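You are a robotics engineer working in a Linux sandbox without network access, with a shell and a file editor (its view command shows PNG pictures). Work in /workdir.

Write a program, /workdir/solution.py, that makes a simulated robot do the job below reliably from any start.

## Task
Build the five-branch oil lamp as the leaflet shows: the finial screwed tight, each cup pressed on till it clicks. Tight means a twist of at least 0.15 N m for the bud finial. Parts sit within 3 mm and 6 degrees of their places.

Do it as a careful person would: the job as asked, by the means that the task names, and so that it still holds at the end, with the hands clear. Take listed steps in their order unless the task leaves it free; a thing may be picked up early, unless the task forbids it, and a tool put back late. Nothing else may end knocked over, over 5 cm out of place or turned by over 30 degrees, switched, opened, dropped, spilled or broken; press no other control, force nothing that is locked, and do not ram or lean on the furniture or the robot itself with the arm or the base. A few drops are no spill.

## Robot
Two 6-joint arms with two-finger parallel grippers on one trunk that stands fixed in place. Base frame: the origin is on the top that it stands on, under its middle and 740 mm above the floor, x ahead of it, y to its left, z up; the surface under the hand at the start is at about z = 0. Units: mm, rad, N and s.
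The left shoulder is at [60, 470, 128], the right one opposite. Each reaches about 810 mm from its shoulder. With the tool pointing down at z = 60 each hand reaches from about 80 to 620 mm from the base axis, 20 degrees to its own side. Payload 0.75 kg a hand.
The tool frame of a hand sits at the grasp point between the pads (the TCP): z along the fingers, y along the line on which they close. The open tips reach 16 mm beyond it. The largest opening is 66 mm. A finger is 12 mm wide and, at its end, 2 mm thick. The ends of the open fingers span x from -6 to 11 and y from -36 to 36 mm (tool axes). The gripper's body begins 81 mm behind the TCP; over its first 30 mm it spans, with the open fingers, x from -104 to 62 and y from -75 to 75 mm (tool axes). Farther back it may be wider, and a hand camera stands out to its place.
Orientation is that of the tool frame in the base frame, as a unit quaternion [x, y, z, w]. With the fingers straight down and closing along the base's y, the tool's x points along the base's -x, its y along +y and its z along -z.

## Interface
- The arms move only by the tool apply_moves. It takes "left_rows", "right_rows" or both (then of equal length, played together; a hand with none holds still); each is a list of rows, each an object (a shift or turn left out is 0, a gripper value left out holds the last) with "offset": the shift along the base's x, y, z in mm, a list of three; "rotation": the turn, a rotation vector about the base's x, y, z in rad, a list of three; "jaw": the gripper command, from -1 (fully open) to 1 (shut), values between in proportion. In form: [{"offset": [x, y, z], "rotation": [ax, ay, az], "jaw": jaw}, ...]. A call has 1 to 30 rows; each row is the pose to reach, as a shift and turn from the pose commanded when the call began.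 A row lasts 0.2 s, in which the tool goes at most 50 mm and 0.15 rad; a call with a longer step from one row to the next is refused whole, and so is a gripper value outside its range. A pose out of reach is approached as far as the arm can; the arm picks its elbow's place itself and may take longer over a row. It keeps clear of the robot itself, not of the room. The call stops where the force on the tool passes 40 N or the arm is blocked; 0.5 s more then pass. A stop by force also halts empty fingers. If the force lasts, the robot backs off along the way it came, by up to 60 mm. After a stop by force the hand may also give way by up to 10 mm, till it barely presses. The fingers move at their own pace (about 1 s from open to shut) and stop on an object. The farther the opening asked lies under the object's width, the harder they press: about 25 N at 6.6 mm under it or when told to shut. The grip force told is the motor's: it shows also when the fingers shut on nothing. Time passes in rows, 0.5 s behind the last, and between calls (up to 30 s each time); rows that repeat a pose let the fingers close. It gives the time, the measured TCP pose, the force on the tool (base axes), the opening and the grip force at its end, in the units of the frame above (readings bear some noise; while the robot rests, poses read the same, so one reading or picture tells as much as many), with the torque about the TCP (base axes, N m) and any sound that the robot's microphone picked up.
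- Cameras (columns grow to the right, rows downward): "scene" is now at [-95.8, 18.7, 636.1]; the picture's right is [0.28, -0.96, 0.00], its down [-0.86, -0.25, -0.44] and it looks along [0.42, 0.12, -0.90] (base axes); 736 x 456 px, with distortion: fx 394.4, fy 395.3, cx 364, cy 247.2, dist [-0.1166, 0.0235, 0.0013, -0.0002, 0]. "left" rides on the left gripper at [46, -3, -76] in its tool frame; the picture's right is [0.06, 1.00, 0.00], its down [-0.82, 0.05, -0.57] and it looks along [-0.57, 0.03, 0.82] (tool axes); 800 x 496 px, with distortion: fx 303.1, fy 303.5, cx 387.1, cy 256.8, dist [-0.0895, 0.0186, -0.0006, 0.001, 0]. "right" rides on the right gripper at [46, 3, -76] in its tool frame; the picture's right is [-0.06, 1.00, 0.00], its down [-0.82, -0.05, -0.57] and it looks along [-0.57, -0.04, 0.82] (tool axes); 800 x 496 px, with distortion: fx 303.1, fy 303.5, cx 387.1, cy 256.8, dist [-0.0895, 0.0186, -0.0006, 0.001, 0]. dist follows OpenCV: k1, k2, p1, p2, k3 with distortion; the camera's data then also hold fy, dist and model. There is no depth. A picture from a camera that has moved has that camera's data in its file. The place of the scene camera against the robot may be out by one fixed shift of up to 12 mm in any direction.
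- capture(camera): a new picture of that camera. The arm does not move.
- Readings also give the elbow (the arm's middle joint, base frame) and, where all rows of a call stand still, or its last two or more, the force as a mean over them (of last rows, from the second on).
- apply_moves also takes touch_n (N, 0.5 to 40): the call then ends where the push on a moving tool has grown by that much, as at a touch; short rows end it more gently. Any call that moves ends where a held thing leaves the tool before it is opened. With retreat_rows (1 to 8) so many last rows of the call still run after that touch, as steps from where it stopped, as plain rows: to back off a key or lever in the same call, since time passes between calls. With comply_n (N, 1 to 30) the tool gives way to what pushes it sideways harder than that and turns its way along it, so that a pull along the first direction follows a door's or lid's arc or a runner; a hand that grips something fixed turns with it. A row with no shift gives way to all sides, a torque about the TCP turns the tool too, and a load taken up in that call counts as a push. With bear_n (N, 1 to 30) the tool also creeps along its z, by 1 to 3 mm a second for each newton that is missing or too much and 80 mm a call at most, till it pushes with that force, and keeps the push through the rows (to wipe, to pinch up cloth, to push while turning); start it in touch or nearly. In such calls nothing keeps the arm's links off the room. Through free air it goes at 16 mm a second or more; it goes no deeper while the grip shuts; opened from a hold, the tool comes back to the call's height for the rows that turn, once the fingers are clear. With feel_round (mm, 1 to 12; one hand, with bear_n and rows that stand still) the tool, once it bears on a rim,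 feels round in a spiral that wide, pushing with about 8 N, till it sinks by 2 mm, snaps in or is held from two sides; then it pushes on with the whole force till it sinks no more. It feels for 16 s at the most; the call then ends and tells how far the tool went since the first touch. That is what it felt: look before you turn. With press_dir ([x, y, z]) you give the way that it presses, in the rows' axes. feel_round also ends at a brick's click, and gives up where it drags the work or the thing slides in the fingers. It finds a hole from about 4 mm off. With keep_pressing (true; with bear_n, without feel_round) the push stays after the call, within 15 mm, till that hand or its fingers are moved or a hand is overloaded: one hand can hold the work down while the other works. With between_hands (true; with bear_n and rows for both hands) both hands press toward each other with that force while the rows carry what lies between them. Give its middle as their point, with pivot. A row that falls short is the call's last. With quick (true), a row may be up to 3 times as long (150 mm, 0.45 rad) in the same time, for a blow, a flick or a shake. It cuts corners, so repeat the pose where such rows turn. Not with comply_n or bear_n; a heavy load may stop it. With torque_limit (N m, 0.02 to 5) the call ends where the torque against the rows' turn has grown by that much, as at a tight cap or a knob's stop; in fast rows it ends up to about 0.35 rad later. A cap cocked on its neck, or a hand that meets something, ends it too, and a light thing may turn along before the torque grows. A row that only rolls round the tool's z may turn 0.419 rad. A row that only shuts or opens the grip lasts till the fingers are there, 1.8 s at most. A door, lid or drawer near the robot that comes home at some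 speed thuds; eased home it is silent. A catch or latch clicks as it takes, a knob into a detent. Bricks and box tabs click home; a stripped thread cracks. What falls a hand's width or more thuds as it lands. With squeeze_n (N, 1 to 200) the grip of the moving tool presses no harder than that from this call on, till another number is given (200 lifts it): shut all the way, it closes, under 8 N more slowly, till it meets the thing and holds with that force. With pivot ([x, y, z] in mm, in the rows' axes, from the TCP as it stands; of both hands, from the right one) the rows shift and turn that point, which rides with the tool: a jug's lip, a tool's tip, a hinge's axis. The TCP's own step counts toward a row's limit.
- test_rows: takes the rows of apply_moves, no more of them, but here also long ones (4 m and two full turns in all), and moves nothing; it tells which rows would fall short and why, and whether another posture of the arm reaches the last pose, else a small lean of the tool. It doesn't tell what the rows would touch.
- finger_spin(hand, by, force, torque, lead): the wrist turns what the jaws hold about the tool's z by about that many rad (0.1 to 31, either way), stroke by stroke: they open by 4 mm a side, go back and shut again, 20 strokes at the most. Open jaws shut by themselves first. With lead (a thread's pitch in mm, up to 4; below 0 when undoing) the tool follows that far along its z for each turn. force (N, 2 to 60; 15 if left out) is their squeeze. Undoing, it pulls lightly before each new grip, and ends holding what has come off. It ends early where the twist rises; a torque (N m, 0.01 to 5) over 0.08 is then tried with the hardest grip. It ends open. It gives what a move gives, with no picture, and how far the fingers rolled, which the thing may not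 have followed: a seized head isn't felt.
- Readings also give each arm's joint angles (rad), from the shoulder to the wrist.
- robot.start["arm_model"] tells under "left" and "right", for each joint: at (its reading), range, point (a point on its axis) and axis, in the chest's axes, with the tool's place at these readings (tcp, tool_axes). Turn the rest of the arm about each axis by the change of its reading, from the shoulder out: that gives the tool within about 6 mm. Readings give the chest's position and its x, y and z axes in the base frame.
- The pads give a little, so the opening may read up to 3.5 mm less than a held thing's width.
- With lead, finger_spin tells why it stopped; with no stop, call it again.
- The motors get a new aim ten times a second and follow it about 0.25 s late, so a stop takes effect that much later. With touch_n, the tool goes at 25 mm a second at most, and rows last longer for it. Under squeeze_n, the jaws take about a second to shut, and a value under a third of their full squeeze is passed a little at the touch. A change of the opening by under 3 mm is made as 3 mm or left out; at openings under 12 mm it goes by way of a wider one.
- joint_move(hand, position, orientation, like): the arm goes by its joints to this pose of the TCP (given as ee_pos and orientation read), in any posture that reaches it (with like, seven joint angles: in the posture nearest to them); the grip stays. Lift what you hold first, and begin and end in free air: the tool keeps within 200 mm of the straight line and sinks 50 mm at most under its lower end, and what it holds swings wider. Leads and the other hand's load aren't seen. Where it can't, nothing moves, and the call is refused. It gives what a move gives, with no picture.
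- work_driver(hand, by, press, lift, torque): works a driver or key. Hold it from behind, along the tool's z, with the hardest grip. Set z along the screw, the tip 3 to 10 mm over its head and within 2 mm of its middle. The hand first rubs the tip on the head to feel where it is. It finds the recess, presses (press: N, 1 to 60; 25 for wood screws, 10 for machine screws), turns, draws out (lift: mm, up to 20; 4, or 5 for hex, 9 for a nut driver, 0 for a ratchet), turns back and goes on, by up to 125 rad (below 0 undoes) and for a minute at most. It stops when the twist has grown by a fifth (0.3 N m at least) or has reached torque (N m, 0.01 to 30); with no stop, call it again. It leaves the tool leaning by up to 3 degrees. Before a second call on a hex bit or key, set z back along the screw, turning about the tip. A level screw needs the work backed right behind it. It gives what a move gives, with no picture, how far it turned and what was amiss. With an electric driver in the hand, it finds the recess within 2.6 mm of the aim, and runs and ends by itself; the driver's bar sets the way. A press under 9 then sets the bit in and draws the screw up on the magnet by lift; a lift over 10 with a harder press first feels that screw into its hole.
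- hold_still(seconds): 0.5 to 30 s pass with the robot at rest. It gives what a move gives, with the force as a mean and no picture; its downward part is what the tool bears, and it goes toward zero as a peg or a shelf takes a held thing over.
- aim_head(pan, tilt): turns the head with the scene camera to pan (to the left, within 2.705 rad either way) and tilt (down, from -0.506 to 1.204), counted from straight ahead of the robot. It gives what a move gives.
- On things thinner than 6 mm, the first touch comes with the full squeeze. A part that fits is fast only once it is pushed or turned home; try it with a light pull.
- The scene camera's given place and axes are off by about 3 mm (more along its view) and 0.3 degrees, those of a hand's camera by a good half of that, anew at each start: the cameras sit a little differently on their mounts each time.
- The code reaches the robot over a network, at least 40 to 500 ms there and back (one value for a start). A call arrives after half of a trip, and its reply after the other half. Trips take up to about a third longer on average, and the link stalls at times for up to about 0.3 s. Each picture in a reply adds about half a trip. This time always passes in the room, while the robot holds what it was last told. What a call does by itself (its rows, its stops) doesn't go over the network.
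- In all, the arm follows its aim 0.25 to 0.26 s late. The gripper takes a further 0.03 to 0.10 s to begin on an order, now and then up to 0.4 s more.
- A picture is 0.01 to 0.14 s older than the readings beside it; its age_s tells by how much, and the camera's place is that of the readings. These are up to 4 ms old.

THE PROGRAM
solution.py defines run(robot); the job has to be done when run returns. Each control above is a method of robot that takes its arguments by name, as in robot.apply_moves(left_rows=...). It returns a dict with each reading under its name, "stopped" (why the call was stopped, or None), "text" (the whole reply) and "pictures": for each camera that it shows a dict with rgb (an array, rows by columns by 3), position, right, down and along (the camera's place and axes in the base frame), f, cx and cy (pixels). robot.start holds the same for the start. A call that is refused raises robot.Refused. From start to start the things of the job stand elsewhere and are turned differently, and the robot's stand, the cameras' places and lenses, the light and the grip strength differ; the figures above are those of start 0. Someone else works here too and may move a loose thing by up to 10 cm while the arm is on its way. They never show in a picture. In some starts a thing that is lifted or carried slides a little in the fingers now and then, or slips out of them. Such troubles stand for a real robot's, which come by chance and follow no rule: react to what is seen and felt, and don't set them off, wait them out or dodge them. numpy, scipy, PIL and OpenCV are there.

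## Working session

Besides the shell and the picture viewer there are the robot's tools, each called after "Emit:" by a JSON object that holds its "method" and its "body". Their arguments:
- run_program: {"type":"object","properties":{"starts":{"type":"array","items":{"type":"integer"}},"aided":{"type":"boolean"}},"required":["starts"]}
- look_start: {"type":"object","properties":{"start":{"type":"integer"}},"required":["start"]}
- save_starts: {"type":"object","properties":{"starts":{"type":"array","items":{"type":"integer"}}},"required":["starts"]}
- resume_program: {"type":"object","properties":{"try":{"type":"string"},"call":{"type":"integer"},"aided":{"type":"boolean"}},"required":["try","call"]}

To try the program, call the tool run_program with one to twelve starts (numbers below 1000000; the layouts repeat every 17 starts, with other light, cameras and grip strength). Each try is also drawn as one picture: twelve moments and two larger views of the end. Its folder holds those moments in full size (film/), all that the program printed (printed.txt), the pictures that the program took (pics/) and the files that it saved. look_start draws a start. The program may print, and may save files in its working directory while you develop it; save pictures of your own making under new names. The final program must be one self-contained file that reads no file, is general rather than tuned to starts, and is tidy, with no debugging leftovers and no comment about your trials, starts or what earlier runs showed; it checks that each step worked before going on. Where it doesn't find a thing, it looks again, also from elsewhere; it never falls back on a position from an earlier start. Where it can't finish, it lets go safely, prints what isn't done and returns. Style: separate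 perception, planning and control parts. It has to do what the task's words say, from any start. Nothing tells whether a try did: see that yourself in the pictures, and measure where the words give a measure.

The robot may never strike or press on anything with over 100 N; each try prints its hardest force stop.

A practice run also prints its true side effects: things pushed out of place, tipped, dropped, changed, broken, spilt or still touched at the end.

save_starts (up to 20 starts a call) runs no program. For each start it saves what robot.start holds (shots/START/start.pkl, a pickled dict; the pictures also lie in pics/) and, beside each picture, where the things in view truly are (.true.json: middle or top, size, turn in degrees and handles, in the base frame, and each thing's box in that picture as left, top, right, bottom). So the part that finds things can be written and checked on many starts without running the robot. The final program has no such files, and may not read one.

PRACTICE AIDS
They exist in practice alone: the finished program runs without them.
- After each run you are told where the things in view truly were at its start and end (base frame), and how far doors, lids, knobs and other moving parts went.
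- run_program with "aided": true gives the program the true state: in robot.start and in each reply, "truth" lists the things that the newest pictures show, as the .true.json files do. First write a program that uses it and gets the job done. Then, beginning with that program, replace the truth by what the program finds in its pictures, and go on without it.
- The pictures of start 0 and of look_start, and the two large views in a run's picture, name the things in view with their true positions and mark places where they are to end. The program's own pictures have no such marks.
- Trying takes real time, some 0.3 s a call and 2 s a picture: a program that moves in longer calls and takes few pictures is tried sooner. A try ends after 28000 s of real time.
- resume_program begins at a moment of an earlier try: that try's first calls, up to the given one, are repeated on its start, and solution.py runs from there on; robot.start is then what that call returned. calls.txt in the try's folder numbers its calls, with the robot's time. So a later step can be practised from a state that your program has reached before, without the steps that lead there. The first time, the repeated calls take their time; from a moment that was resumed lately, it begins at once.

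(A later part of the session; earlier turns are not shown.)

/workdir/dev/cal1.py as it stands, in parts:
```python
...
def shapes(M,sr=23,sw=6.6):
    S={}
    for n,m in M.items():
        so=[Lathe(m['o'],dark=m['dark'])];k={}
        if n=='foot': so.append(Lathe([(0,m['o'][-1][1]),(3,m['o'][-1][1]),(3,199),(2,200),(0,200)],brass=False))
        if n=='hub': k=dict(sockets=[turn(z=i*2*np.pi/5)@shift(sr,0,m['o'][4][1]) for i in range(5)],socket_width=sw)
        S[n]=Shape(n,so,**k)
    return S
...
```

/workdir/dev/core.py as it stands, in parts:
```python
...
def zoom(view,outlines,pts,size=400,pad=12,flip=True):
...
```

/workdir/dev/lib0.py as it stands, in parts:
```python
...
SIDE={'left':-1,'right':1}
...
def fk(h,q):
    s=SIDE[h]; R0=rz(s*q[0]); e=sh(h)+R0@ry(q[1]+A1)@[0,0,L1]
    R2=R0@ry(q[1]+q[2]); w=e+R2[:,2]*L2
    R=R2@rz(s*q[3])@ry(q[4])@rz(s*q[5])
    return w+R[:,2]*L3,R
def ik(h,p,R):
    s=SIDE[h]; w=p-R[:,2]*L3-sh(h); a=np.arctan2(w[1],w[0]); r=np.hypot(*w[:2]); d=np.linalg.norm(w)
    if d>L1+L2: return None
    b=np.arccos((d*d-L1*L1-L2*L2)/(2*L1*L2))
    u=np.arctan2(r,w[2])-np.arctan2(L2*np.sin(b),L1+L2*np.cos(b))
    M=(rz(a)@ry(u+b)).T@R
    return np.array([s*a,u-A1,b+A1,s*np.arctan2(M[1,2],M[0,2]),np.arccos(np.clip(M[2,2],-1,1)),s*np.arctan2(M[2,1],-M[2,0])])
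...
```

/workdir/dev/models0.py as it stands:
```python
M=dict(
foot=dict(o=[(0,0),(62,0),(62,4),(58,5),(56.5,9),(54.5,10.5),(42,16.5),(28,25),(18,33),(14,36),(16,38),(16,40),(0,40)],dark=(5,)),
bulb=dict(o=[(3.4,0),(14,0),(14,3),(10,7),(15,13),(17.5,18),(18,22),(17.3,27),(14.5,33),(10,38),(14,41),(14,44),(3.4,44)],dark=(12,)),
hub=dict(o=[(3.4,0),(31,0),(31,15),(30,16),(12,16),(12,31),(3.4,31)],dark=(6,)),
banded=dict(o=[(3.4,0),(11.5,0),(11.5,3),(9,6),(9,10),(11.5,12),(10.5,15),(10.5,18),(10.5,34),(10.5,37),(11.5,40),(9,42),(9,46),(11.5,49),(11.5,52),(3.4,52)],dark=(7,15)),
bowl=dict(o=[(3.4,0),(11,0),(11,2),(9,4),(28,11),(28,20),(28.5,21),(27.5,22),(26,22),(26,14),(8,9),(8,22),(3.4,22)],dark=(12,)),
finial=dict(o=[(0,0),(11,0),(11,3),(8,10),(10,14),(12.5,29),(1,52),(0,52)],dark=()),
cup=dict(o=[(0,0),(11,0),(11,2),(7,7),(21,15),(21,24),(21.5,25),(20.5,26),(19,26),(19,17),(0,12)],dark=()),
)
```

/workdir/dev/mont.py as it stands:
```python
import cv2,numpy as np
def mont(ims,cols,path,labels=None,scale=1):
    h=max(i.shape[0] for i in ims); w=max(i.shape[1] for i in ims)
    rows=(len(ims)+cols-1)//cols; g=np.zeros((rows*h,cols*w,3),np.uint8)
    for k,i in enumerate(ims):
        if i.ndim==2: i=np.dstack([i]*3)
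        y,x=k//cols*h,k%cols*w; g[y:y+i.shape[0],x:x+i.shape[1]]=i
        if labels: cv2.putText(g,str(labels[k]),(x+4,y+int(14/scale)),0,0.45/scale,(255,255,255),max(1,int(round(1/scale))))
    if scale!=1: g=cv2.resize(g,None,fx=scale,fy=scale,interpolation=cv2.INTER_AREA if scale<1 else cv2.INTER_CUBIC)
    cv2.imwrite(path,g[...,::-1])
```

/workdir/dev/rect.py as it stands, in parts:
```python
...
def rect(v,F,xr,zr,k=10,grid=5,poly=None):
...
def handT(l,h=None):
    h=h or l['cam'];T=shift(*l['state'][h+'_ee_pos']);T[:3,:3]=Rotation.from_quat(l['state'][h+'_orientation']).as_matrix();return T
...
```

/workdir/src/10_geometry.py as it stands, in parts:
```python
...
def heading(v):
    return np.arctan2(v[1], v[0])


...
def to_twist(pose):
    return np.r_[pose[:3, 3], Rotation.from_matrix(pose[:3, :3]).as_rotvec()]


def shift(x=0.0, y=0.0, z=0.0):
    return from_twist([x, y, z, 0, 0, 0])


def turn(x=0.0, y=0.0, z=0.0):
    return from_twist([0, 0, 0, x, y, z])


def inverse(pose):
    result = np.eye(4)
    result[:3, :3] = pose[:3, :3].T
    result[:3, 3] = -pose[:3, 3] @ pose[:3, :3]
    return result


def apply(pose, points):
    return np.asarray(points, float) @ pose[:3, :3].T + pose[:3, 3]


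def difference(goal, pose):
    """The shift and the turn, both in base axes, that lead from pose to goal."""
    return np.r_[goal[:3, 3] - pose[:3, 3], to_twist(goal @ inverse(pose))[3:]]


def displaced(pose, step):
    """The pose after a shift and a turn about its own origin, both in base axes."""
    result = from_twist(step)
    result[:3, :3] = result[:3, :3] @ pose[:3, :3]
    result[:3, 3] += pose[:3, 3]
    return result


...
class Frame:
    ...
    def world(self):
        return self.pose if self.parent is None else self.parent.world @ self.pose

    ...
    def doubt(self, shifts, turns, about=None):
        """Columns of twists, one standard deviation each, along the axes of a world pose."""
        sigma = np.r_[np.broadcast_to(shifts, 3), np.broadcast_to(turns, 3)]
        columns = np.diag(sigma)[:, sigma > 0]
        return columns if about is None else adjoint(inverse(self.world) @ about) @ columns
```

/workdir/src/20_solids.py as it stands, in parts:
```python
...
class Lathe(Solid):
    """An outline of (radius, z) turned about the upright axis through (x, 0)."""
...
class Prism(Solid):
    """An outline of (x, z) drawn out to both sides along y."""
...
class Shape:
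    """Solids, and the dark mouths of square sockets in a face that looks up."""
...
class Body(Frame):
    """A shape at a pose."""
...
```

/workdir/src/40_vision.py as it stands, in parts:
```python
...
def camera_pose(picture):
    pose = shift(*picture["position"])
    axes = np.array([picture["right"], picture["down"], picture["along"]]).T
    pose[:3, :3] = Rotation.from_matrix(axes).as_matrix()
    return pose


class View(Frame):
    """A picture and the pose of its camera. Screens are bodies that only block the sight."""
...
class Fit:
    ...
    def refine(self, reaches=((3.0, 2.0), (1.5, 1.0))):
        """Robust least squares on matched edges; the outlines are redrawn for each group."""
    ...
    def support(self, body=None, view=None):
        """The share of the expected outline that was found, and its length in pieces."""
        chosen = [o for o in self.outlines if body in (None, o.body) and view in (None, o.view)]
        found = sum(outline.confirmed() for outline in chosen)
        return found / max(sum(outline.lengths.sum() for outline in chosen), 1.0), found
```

View /workdir/tmp/a.png

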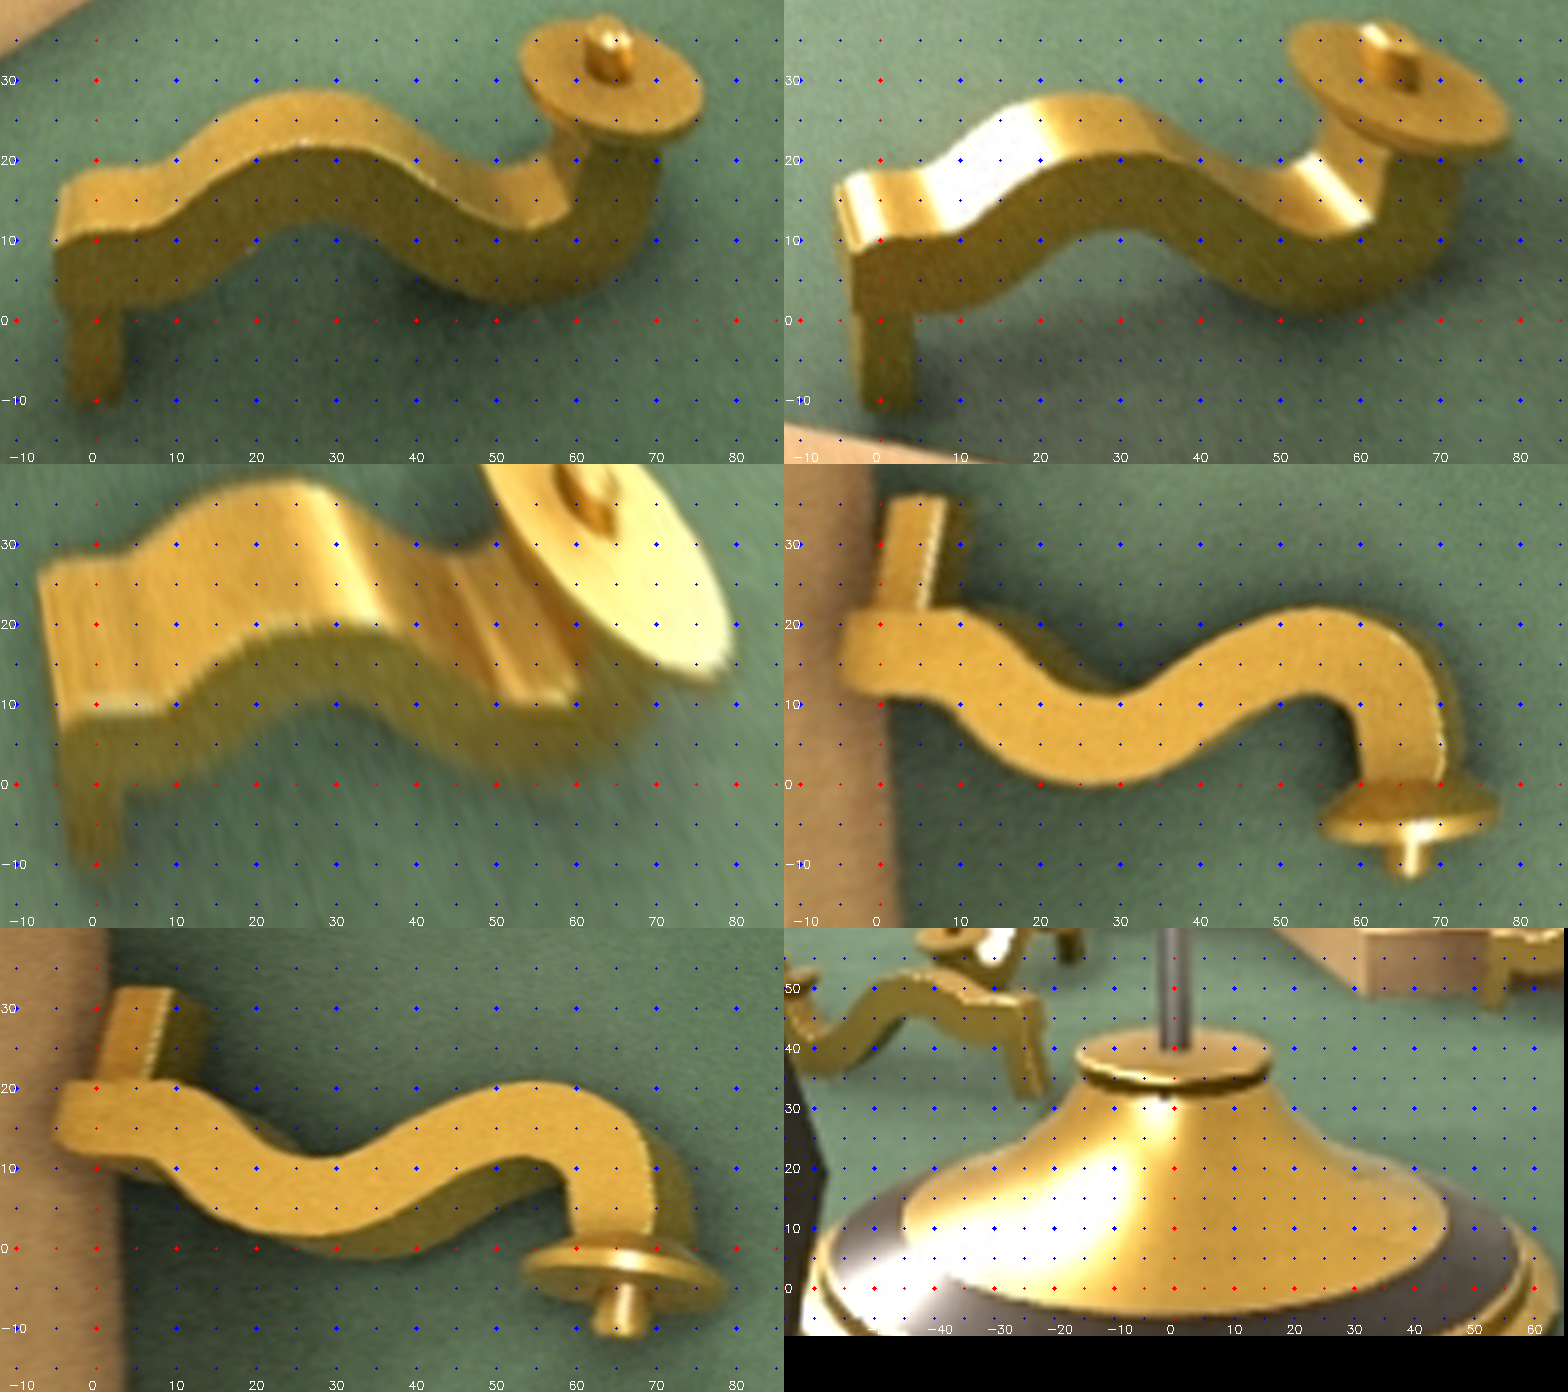

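```bash
cd /workdir; cat >> dev/models0.py <<'E'
M['foot']=dict(o=[(0,0),(62,0),(62,4),(57.5,5),(57,8),(56,9.5),(44,16),(28,25),(18,33),(14,36),(16,38),(16,40),(0,40)],dark=(5,))
BR=dict(bar=[(-5,0),(7,0),(11,0.8),(15,3.5),(19,7),(23,9.5),(28,10.5),(33,9.3),(38,6.3),(43,3),(48,0.8),(53,0),(58,0.5),(63,2.7),(67,6.5),(70,12),(71,18),(71,23),(61,23),(61,18),(60,14),(57.5,11),(53,10),(48,11.7),(43,15),(38,18),(33,19.9),(28,20.4),(23,19.9),(18,18),(13,14.4),(9.5,11),(6,10),(-2.5,10),(-5,8)],
 tenon=[(-3.2,-12),(3.2,-12),(3.2,0),(-3.2,0)],disc=[(0,22),(5,22),(11,26.5),(11,28),(2.7,28),(2.7,33),(2,34),(0,34)])
E
cat > dev/arm1.py <<'E'
from core import *
from scipy.optimize import least_squares
import lib0
from models0 import M,BR
from cal1 import shapes,NAME
NAME=dict(NAME); NAME['scroll branch']='branch'
def FK(h,q):
    p,R=lib0.fk(h,q);T=shift(*p);T[:3,:3]=R;return T
def IK(h,T): return lib0.ik(h,T[:3,3],T[:3,:3])
def ok(q): return q is not None and -1.7<q[1]<1.2 and .42<q[2]<2.9 and abs(q[3])<2.9 and .2<q[4]<2.1 and abs(q[5])<3
def tool(p,az,tilt=0,roll=0): return shift(*p)@turn(z=az)@turn(y=np.pi-tilt)@turn(z=roll)
azim=lib0.azim
def truth_bodies(tr,S):
    B=[]
    for t in tr:
        n=NAME[t['name']]
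        if n=='branch':
            if t['tilt']!=15: continue
            T=shift(*t['centre'])@turn(z=np.radians(t['yaw']))@turn(y=np.radians(15))@shift(-36,0,-11)
        else: T=shift(*t['centre'][:2],t['foot_top_z'][0])@turn(z=np.radians(t['yaw']))
        B.append(Body(S[n],T))
    return B
class Dev:
    def __init__(s,robot,off=None):
        s.r=robot; s.last=robot.start; s.log=[]
        if 'left_ee_pos' not in s.last: s.last=robot.hold_still(seconds=.5)
        s.off=off or {'right':np.radians([1.18,.64,-.57,-3.36,.77,.14]),'left':np.radians([-2.08,-.76,.76,5.53,-.6,1.94])}
        s.aim={h:s.read(h) for h in s.off}
    def read(s,h):
        T=shift(*s.last[h+'_ee_pos']);T[:3,:3]=Rotation.from_quat(s.last[h+'_orientation']).as_matrix();return T
    def q(s,h): return IK(h,s.read(h))
    def pose(s,h): return FK(h,s.q(h)+s.off[h])
    def solve(s,h,T):
        q=IK(h,T); return None if q is None else q-s.off[h]
    def note(s,r):
        s.last=r
        if r['stopped'] or not r['text'].startswith('clock'): print('!!',r['stopped'],r['text'].split('clock')[0])
        ex=[l for l in r['text'].split('\n') if not l.startswith(('clock','left_','right_','chest','head','left j','right j','truth'))]
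        if ex: print('++',[e[:400] for e in ex])
        return r
    def play(s,h,poses,jaw=None,**k):
        for i in range(0,len(poses),30):
            rows=[]
            for T in poses[i:i+30]:
                d=difference(T,s.aim[h]); rows.append(dict(offset=list(d[:3]),rotation=list(d[3:])))
            if jaw is not None: rows[0]['jaw']=jaw
            r=s.note(s.r.apply_moves(**{h+'_rows':rows},**k)); s.aim[h]=T
        return r
    def go(s,h,T,jaw=None,step=35,hold=0,joint=False,**k):
        q=s.solve(h,T); assert ok(q),(h,q); G=FK(h,q); d=difference(G,s.aim[h]); q0=IK(h,s.aim[h])
        n=int(max(norm(d[:3])/step,norm(d[3:])/.12))+1
        if joint:
            n=max(int(n*1.3),int(abs(q-q0).sum()/.14))+1; P=[FK(h,q0+(q-q0)*(i+1)/n) for i in range(n)]
        else: P=[displaced(s.aim[h],d*(i+1)/n) for i in range(n)]
        return s.play(h,P+[G]*hold,jaw,**k)
    def settle(s,h,T,tol=.4,n=5,gain=1,say=False):
        G=FK(h,s.solve(h,T))
        for i in range(n+1):
            e=difference(G,s.read(h))
            if say: print('  settle',e*[1,1,1,1000,1000,1000])
            if norm(e[:3])<tol or i==n: break
            s.play(h,[displaced(s.aim[h],e*gain)])
    def jaw(s,h,j,**k): return s.play(h,[s.aim[h]],j,**k)
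    def cap(s,c,tag=''):
        r=s.r.capture(camera=c); p=r['pictures'][c]
        s.log.append(dict(tag=tag,cam=c,pic=p,state={k:v for k,v in s.last.items() if k not in('pictures','text','truth')},truth=r.get('truth')))
        s.truth=r.get('truth'); return r
    def save(s): pickle.dump(s.log,open('log.pkl','wb'))
E
cat > solution.py <<'E'
import sys; sys.path.insert(0,'/workdir/dev')
from arm1 import *
def run(robot):
    d=Dev(robot)
    try: main(d)
    finally: d.save()
def main(d):
    other={'left':'right','right':'left'}
    def park(h): p=[300,-300*lib0.SIDE[h],250]; d.go(h,tool(p,azim(h,p)),joint=True)
    def look(h,P,back,tilt=1.0):
        T=tool(P,azim(h,P),tilt)@shift(46/89*back,0,-76/89*back); d.go(h,T,joint=True,hold=4)
    park('left')
    P=[360,-90,230]; d.go('right',tool(P,azim('right',P)),joint=True)
    look('left',[360,-90,270],150)
    a=azim('left',P)
    for da in (np.pi/2,np.pi,3*np.pi/2,0):
        d.go('right',tool(P,a+da),joint=True,hold=3); d.cap('left','hand')
    for j in (-.5,0,.5,1):
        d.jaw('right',j); print(j,d.last['right_opening']); d.cap('right','fingers')
    d.cap('left','hand'); d.jaw('right',-1)
    for h,name,c,z,az in (('right','cup',[389,-320],26,None),('right','bowl',[353,-202],24,None),('right','banded',[317,-132],45,None),('right','finial',[186,-161],32,None),('left','hub',[491,103],30,None),('left','branch',[209,234],24,np.radians(-129))):
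        o=other[h]; park(o)
        az=azim(h,c) if az is None else az
        d.go(h,tool([*c,90],az),joint=True); d.cap(h,name+' above')
        t=min(d.truth,key=lambda t:norm(np.array(t['centre'][:2])-c)); c=t['centre'][:2]; print(t)
        G=tool([*c,z],az); d.go(h,shift(z=10)@G); d.go(h,G,step=5); d.settle(h,G,say=True); d.cap(h,name+' at')
        d.jaw(h,1); print(name,d.last[h+'_opening'],d.last[h+'_gripper_force']); d.cap(h,name+' shut')
        d.go(h,shift(z=60)@G,step=15)
        P=[350,-130*lib0.SIDE[h],235]; a=azim(h,P)
        d.go(h,tool(P,a),joint=True)
        look(o,P,55); b=azim(o,P)
        d.go(h,tool(P,b+np.pi),joint=True,hold=3); d.cap(o,name+' shown'); d.cap(h,name+' held'); print([t for t in d.truth if t['centre'][2]>150])
        d.go(h,tool(P,b+np.pi+lib0.SIDE[h]*np.pi/2*-1),joint=True,hold=3); d.cap(o,name+' shown')
        d.go(h,tool(P,b+np.pi,0.6),joint=True,hold=3); d.cap(o,name+' shown')
        d.go(h,tool(P,a),joint=True); park(o)
        d.go(h,shift(z=60)@G,joint=True); d.go(h,shift(z=10)@G); d.go(h,shift(z=-2)@G,step=4); d.jaw(h,-1); d.go(h,shift(z=70)@G); park(h)
E
```

```text
(no output)
```

Emit:
{"method": "run_program", "body": {"starts": [6], "aided": true}}

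```text
start 6: the program ran to its end; ended at 462 s after 209 calls; force stops 0; side effects: none; picture: runs/005_start6/film.png
truly, at the start (base frame, mm): lamp foot middle [200.0, -12.0, 100.0], turned 55.0 degrees; bulb stem middle [503.0, 254.0, 22.0], turned 129.0 degrees; five-hole hub middle [491.0, 103.0, 16.0], turned -92.0 degrees; banded stem middle [317.0, -132.0, 26.0], turned -136.0 degrees; top bowl middle [353.0, -202.0, 11.0], turned 13.0 degrees; scroll branch middle [374.0, 145.0, 14.0], turned -28.0 degrees; scroll branch middle [164.0, 133.0, 14.0], turned 141.0 degrees; scroll branch middle [280.0, 355.0, 8.0], turned -176.0 degrees; scroll branch middle [343.0, 8.0, 14.0], turned -124.0 degrees; scroll branch middle [209.0, 234.0, 14.0], turned -129.0 degrees; bud finial middle [186.0, -161.0, 26.0], turned 12.0 degrees; wick cup middle [395.0, -87.0, 13.0], turned 165.0 degrees; wick cup middle [389.0, -320.0, 13.0], turned -147.0 degrees; wick cup middle [448.0, -14.0, 13.0], turned 81.0 degrees; wick cup middle [229.0, -322.0, 13.0], turned 139.0 degrees; wick cup middle [470.0, -365.0, 13.0], turned -177.0 degrees
truly, at the end (base frame, mm): lamp foot middle [200.0, -12.0, 100.0], turned 55.0 degrees; bulb stem middle [503.0, 254.0, 22.0], turned 129.0 degrees; five-hole hub middle [487.0, 108.0, 16.0], turned -92.0 degrees; banded stem middle [315.0, -134.0, 26.0], turned -136.0 degrees; top bowl middle [419.0, -163.0, 11.0], turned 7.0 degrees; scroll branch middle [374.0, 145.0, 14.0], turned -28.0 degrees; scroll branch middle [164.0, 133.0, 14.0], turned 141.0 degrees; scroll branch middle [280.0, 355.0, 8.0], turned -176.0 degrees; scroll branch middle [343.0, 8.0, 14.0], turned -124.0 degrees; scroll branch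 middle [207.0, 236.0, 14.0], turned -129.0 degrees; bud finial middle [186.0, -161.0, 26.0], turned 12.0 degrees; wick cup middle [395.0, -87.0, 13.0], turned 165.0 degrees; wick cup middle [388.0, -319.0, 13.0], turned -143.0 degrees; wick cup middle [448.0, -14.0, 13.0], turned 81.0 degrees; wick cup middle [229.0, -322.0, 13.0], turned 139.0 degrees; wick cup middle [470.0, -365.0, 13.0], turned -177.0 degrees
settle [ 0.3   0.08  1.32  6.72 -0.66  1.17]
  settle [ 0.3  -1.32  1.22  0.33 -0.6  -6.97]
  settle [-0.7   0.18  0.82 -4.58 -4.66 -0.69]
bowl 0.0 24.2
[]
{'name': 'banded stem', 'centre': [317.0, -132.0, 26.0], 'size': [23.0, 23.0, 52.0], 'yaw': -136.0, 'tilt': 0, 'foot_top_z': [0.0, 52.0]}
  settle [  1.82   0.14  -4.01 -10.69   0.61  -0.07]
  settle [ 1.42  1.34  2.19  0.79 -5.01 -2.18]
  settle [ 0.52  1.74  1.99  7.2  -4.42  4.86]
  settle [-0.48  0.44  0.69  2.72  0.3  -2.1 ]
  settle [-0.58  0.24  0.49  0.05  1.32 -3.85]
  settle [-1.08 -0.36  0.49  0.13  1.17  2.43]
banded 21.6 32.7
[{'name': 'banded stem', 'centre': [350.0, -132.0, 215.0], 'size': [23.0, 23.0, 52.0], 'yaw': -73.0, 'tilt': 2, 'foot_top_z': [188.0, 241.0]}]
{'name': 'bud finial', 'centre': [186.0, -161.0, 26.0], 'size': [26.0, 26.0, 52.0], 'yaw': 12.0, 'tilt': 0, 'foot_top_z': [0.0, 52.0]}
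  settle [ -1.07   1.02  -4.4  -14.5    1.17   4.7 ]
  settle [ 0.73  2.12  2.1   4.68 -3.05 -2.92]
  settle [ 0.83  0.12  0.7   8.5  -5.36 -3.03]
  settle [-0.27 -1.78  1.3  -1.28  2.59 -1.04]
  settle [ 0.33  0.12  2.4   3.62 -1.41 -1.19]
  settle [ 0.83  1.12  2.5   9.25 -2.72  4.21]
finial 24.9 32.8
[{'name': 'bud finial', 'centre': [349.0, -128.0, 230.0], 'size': [26.0, 26.0, 52.0], 'yaw': 60.0, 'tilt': 2, 'foot_top_z': [203.0, 257.0]}]
{'name': 'five-hole hub', 'centre': [491.0, 103.0, 16.0], 'size': [62.0, 62.0, 31.0], 'yaw': -92.0, 'tilt': 0, 'foot_top_z': [0.0, 31.0]}
  settle [  1.54  -1.    -5.26  13.2  -13.28  -2.48]
  settle [  1.44  -2.3    1.34  -3.23 -10.99   1.6 ]
  settle [ 0.44 -0.6   1.14 -4.27  2.31  4.7 ]
  settle [0.64 0.6  0.64 1.4  0.17 0.31]
  settle [0.54 0.8  0.54 1.4  0.17 0.31]
  settle [-0.66  0.8  -0.06  4.81  3.18 -1.32]
hub 61.0 33.1
[{'name': 'five-hole hub', 'centre': [349.0, 131.0, 215.0], 'size': [62.0, 62.0, 31.0], 'yaw': -167.0, 'tilt': 3, 'foot_top_z': [198.0, 233.0]}]
{'name': 'scroll branch', 'centre': [209.0, 234.0, 14.0], 'size': [82.0, 22.0, 46.0], 'yaw': -129.0, 'tilt': 15, 'foot_top_z': [-19.0, 46.0]}
  settle [  2.42  -1.23 -11.    -4.85 -18.35  -2.15]
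  settle [  0.12  -0.43  -0.8   -3.46 -11.41   2.49]
  settle [-0.88 -0.03  0.4   2.39  1.78 -5.97]
  settle [-0.48 -0.03  0.6   1.53  3.53 -1.5 ]
  settle [-0.38 -0.23  0.8   1.53  3.53 -1.5 ]
  settle [ 1.32  0.27  1.2   1.64 -3.    7.28]
branch 9.5 33.3
[{'name': 'scroll branch', 'centre': [355.0, 136.0, 228.0], 'size': [82.0, 22.0, 46.0], 'yaw': -110.0, 'tilt': 15, 'foot_top_z': [195.0, 261.0]}]
```

```bash
cd /workdir; head -22 runs/005_start6/printed.txt | cut -c1-200; python3 -c "
import sys;sys.path.insert(0,'dev')
from mont import *;import pickle
L=pickle.load(open('runs/005_start6/log.pkl','rb'))
I=[i for i,l in enumerate(L) if not l['tag'].startswith('bowl') and 'above' not in l['tag'] and ' at' not in l['tag']]+[15,16,10]
mont([L[i]['pic']['rgb'][::-1,::-1] for i in I],4,'tmp/a.png',[f'{i} '+L[i]['tag'] for i in I],0.5)
"
```

```text
-0.5 50.1
0 33.0
0.5 17.1
1 0.0
{'name': 'wick cup', 'centre': [389.0, -320.0, 13.0], 'size': [43.0, 43.0, 26.0], 'yaw': -147.0, 'tilt': 0, 'foot_top_z': [0.0, 26.0]}
  settle [  0.34   0.31  -6.41 -13.49   8.58   1.53]
  settle [ 0.74  1.31  2.59  2.9  -2.68  5.52]
  settle [  1.84   1.11   2.69   6.36 -10.07   1.41]
  settle [ 1.14  0.11  2.49  3.99 -8.33 -4.81]
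  settle [-0.76 -0.79  2.39  0.54 -0.89 -2.66]
  settle [ 0.14 -0.69  2.19  0.54 -0.89 -2.66]
cup 40.3 33.2
[{'name': 'wick cup', 'centre': [350.0, -129.0, 223.0], 'size': [43.0, 43.0, 26.0], 'yaw': -55.0, 'tilt': 1, 'foot_top_z': [209.0, 236.0]}]
{'name': 'top bowl', 'centre': [353.0, -202.0, 11.0], 'size': [57.0, 57.0, 22.0], 'yaw': 13.0, 'tilt': 0, 'foot_top_z': [0.0, 22.0]}
  settle [ -1.     1.98  -5.18 -13.66   2.77  -2.99]
  settle [ 3.    1.48  2.92  3.16 -8.48  7.36]
  settle [ 0.6   0.38  1.42  6.72 -0.66  1.17]
  settle [ 0.3   0.08  1.32  6.72 -0.66  1.17]
  settle [ 0.3  -1.32  1.22  0.33 -0.6  -6.97]
  settle [-0.7   0.18  0.82 -4.58 -4.66 -0.69]
bowl 0.0 24.2
[]
```

View /workdir/tmp/a.png

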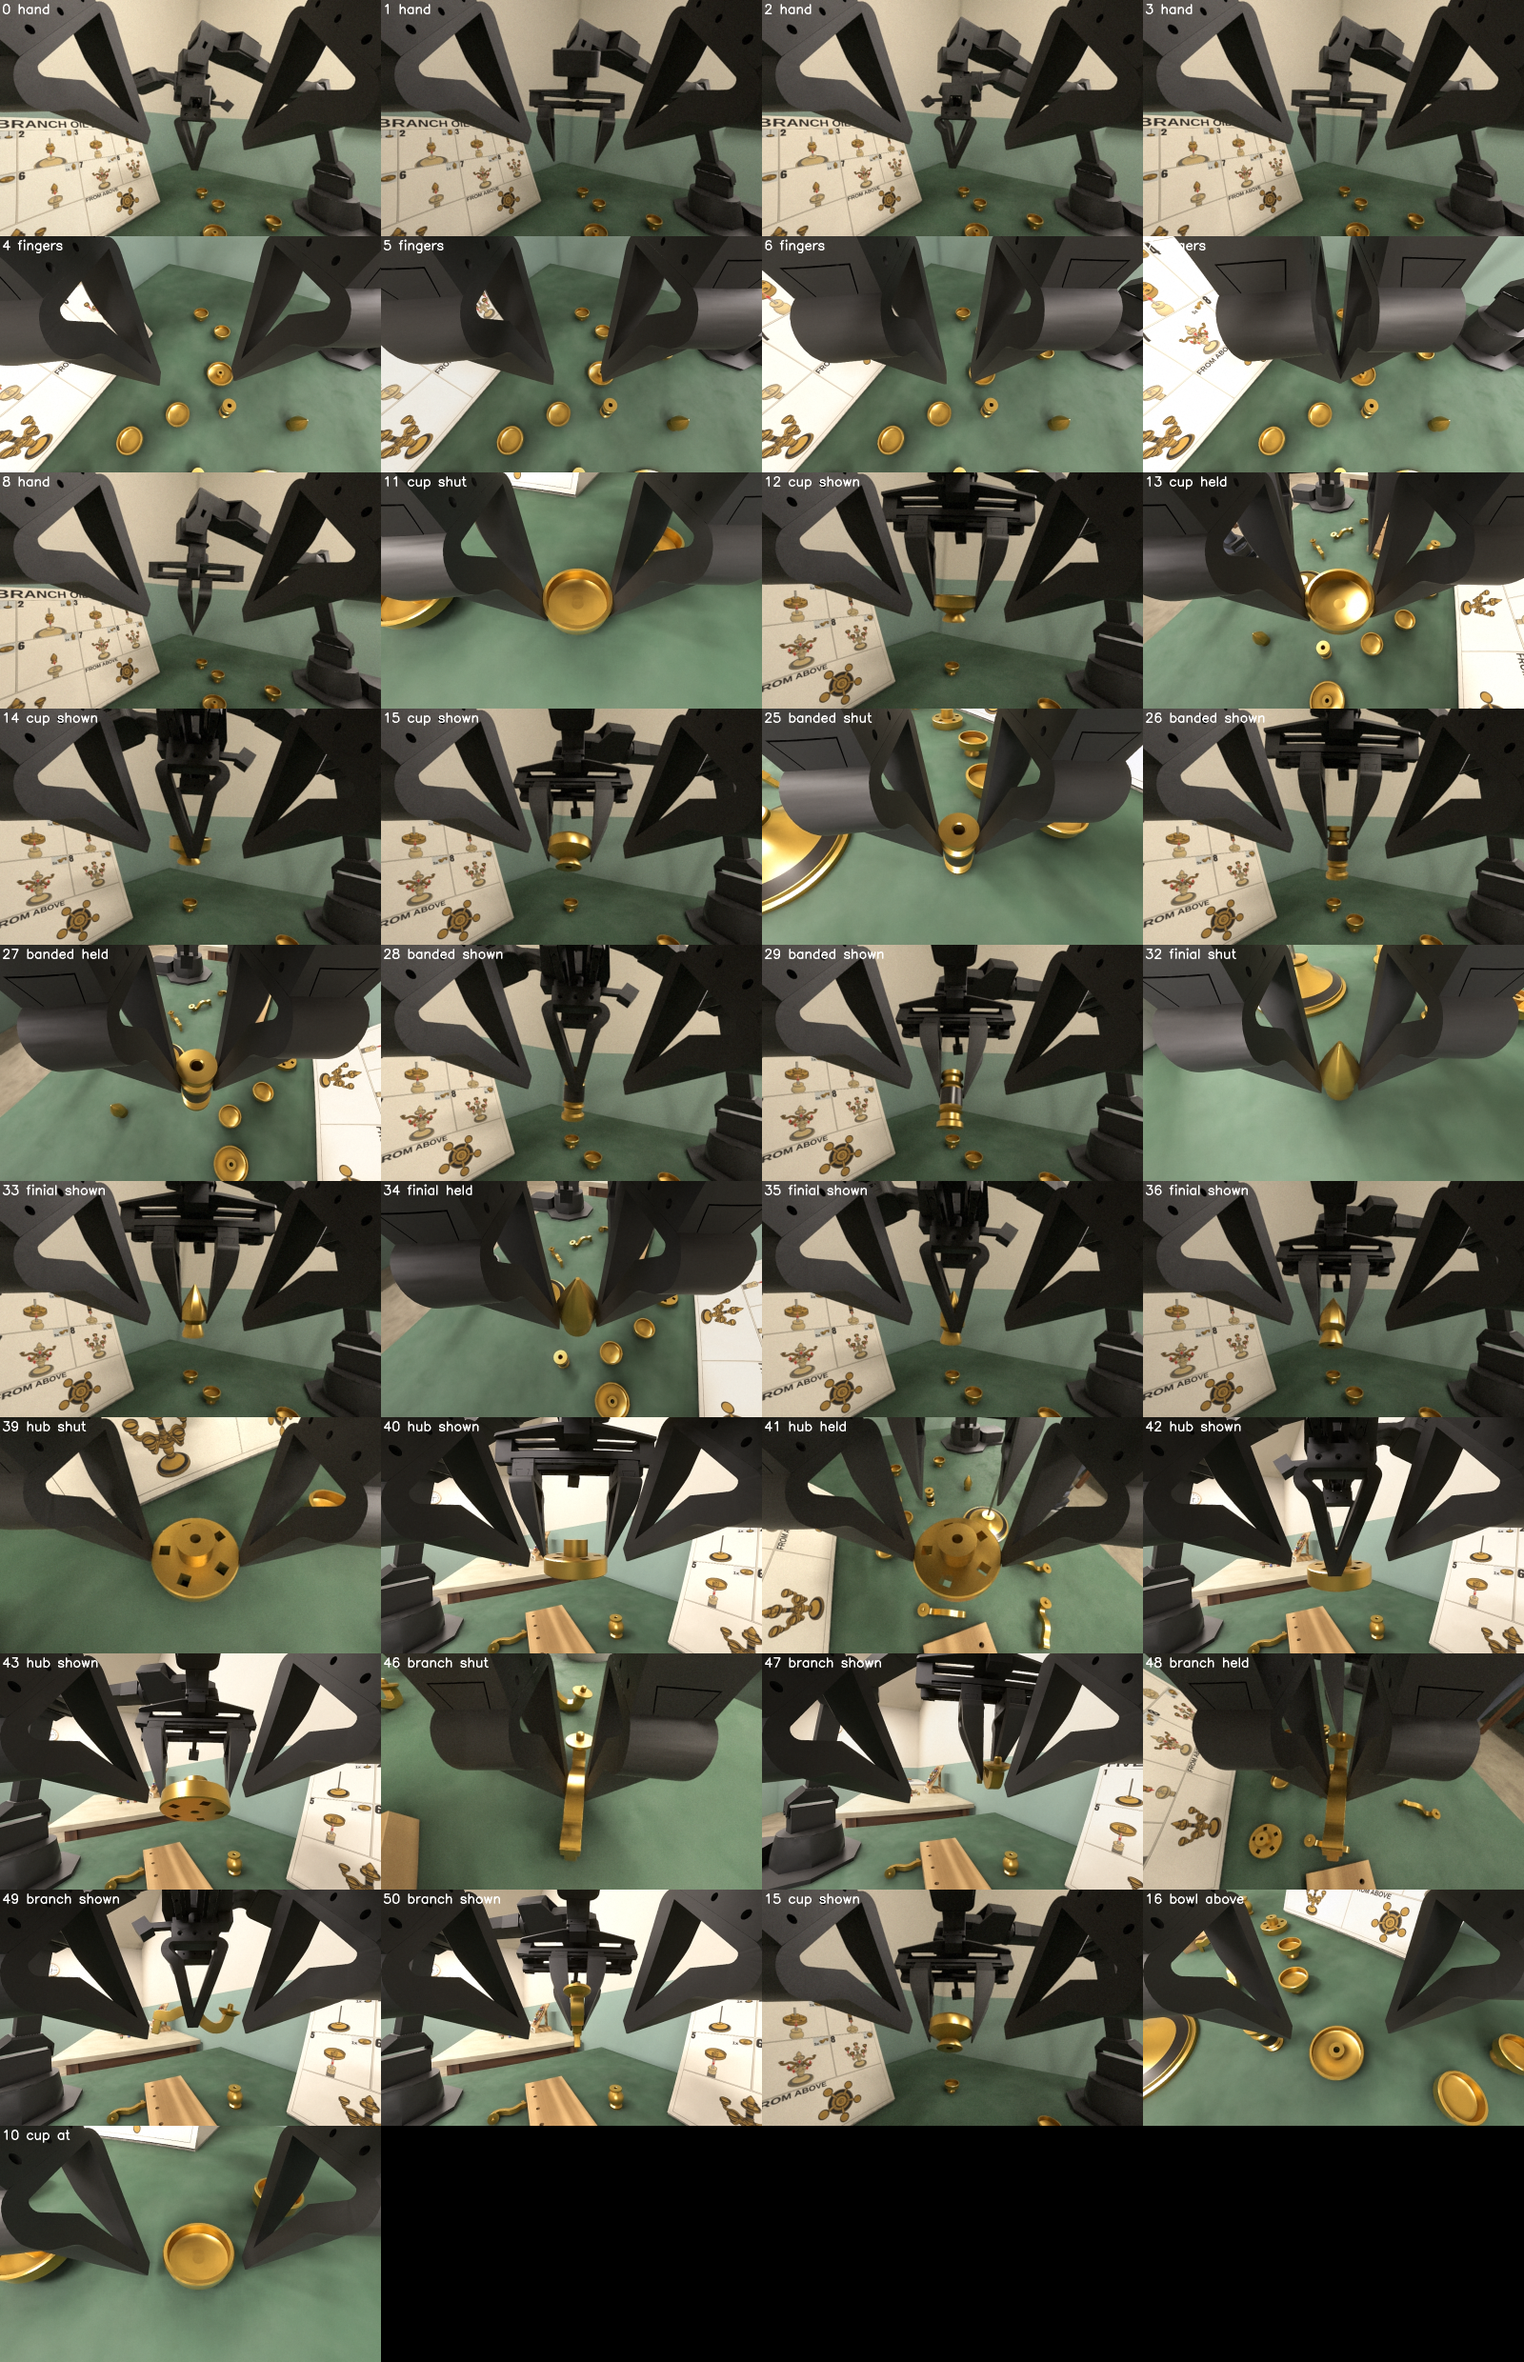

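```bash
cd /workdir/dev; cat > cal4.py <<'E'
from arm1 import *
from rect import rect,handT
OFF={'right':np.radians([1.18,.64,-.57,-3.36,.77,.14]),'left':np.radians([-2.08,-.76,.76,5.53,-.6,1.94])}
def true(l,h): return FK(h,IK(h,handT(l,h))+OFF[h])
def V(l): h=l['cam']; return View(l['pic'],true(l,h)@inverse(handT(l))@camera_pose(l['pic']))
other={'left':'right','right':'left'}
def allshapes(M,BR,**k):
    S=shapes(M,**k); S['branch']=Shape('branch',[Prism(BR['bar'],5),Prism(BR['tenon'],BR['tenon'][1][0]),Lathe(BR['disc'],66)]); return S
if __name__=='__main__':
    L=pickle.load(open('/workdir/runs/005_start6/log.pkl','rb')); S=allshapes(M,BR)
    ims=[]
    g=lambda im: np.uint8(255*(im/255)**.55)
    for i,F in ((2,shift()),(42,shift(0,35,0)),(1,turn(z=np.pi/2)),(40,turn(z=np.pi/2))):
        l=L[i];v=V(l);T=true(l,other[l['cam']]); 
        if i==42: F=shift(0,35*np.sign(apply(inverse(T),v.world[:3,3])[1]),0)
        ims.append(g(rect(v,T@F,(-125,95),(-220,30),3.6,10)))
    mont(ims,2,'/workdir/tmp/a.png'); ims=[]
    for i,n,z in ((12,'cup',26),(26,'banded',45),(33,'finial',32),(40,'hub',30),(15,'cup',26),(29,'banded',45),(36,'finial',32),(43,'hub',30)):
        l=L[i];v=V(l);T=true(l,other[l['cam']])
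        b=Body(S[n],T@shift(z=z)@turn(y=np.pi)); f=Fit([v],[b],[(b,b.doubt(3,[.03,.03,0]))]).solve().refine(); print(n,f.support(),to_twist(inverse(T)@b.pose@turn(y=np.pi)))
        a=heading(apply(inverse(b.pose),v.world[:3,3]))
        if i in(15,29,36,43): ims.append(zoom(v,[],b.points,400))
        else: ims.append(rect(v,b.pose@turn(z=a+np.pi/2),(-6,34),(-6,58),10,poly=[M[n]['o']]))
    mont(ims,4,'/workdir/tmp/b.png')
E
python3 cal4.py
```

```text
cup (np.float64(0.8191520678084029), np.float64(213.92416387961194)) [-1.   -3.07 24.76  0.01 -0.02  0.  ]
banded (np.float64(0.6643917099195294), np.float64(187.25093820837765)) [ 3.36 -2.69 44.59 -0.    0.01 -0.  ]
finial (np.float64(0.6542483050424843), np.float64(70.16600446270164)) [ 0.28 -3.06 28.59  0.01  0.    0.  ]
hub (np.float64(0.5158470890366306), np.float64(177.58802473170454)) [-0.93 -1.94 30.7  -0.03 -0.01  0.  ]
cup (np.float64(0.7924553441192678), np.float64(174.07754928853666)) [-0.92 -2.78 24.53  0.   -0.03  0.  ]
banded (np.float64(0.6244404143086193), np.float64(200.20815567782333)) [ 2.06 -2.58 44.06 -0.   -0.01 -0.  ]
finial (np.float64(0.6808781790138926), np.float64(88.3304877501251)) [-2.18 -2.71 28.12  0.01  0.01  0.  ]
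hub (np.float64(0.9022450209397826), np.float64(234.05385464043363)) [ 0.06 -2.05 29.68 -0.    0.01  0.  ]
```

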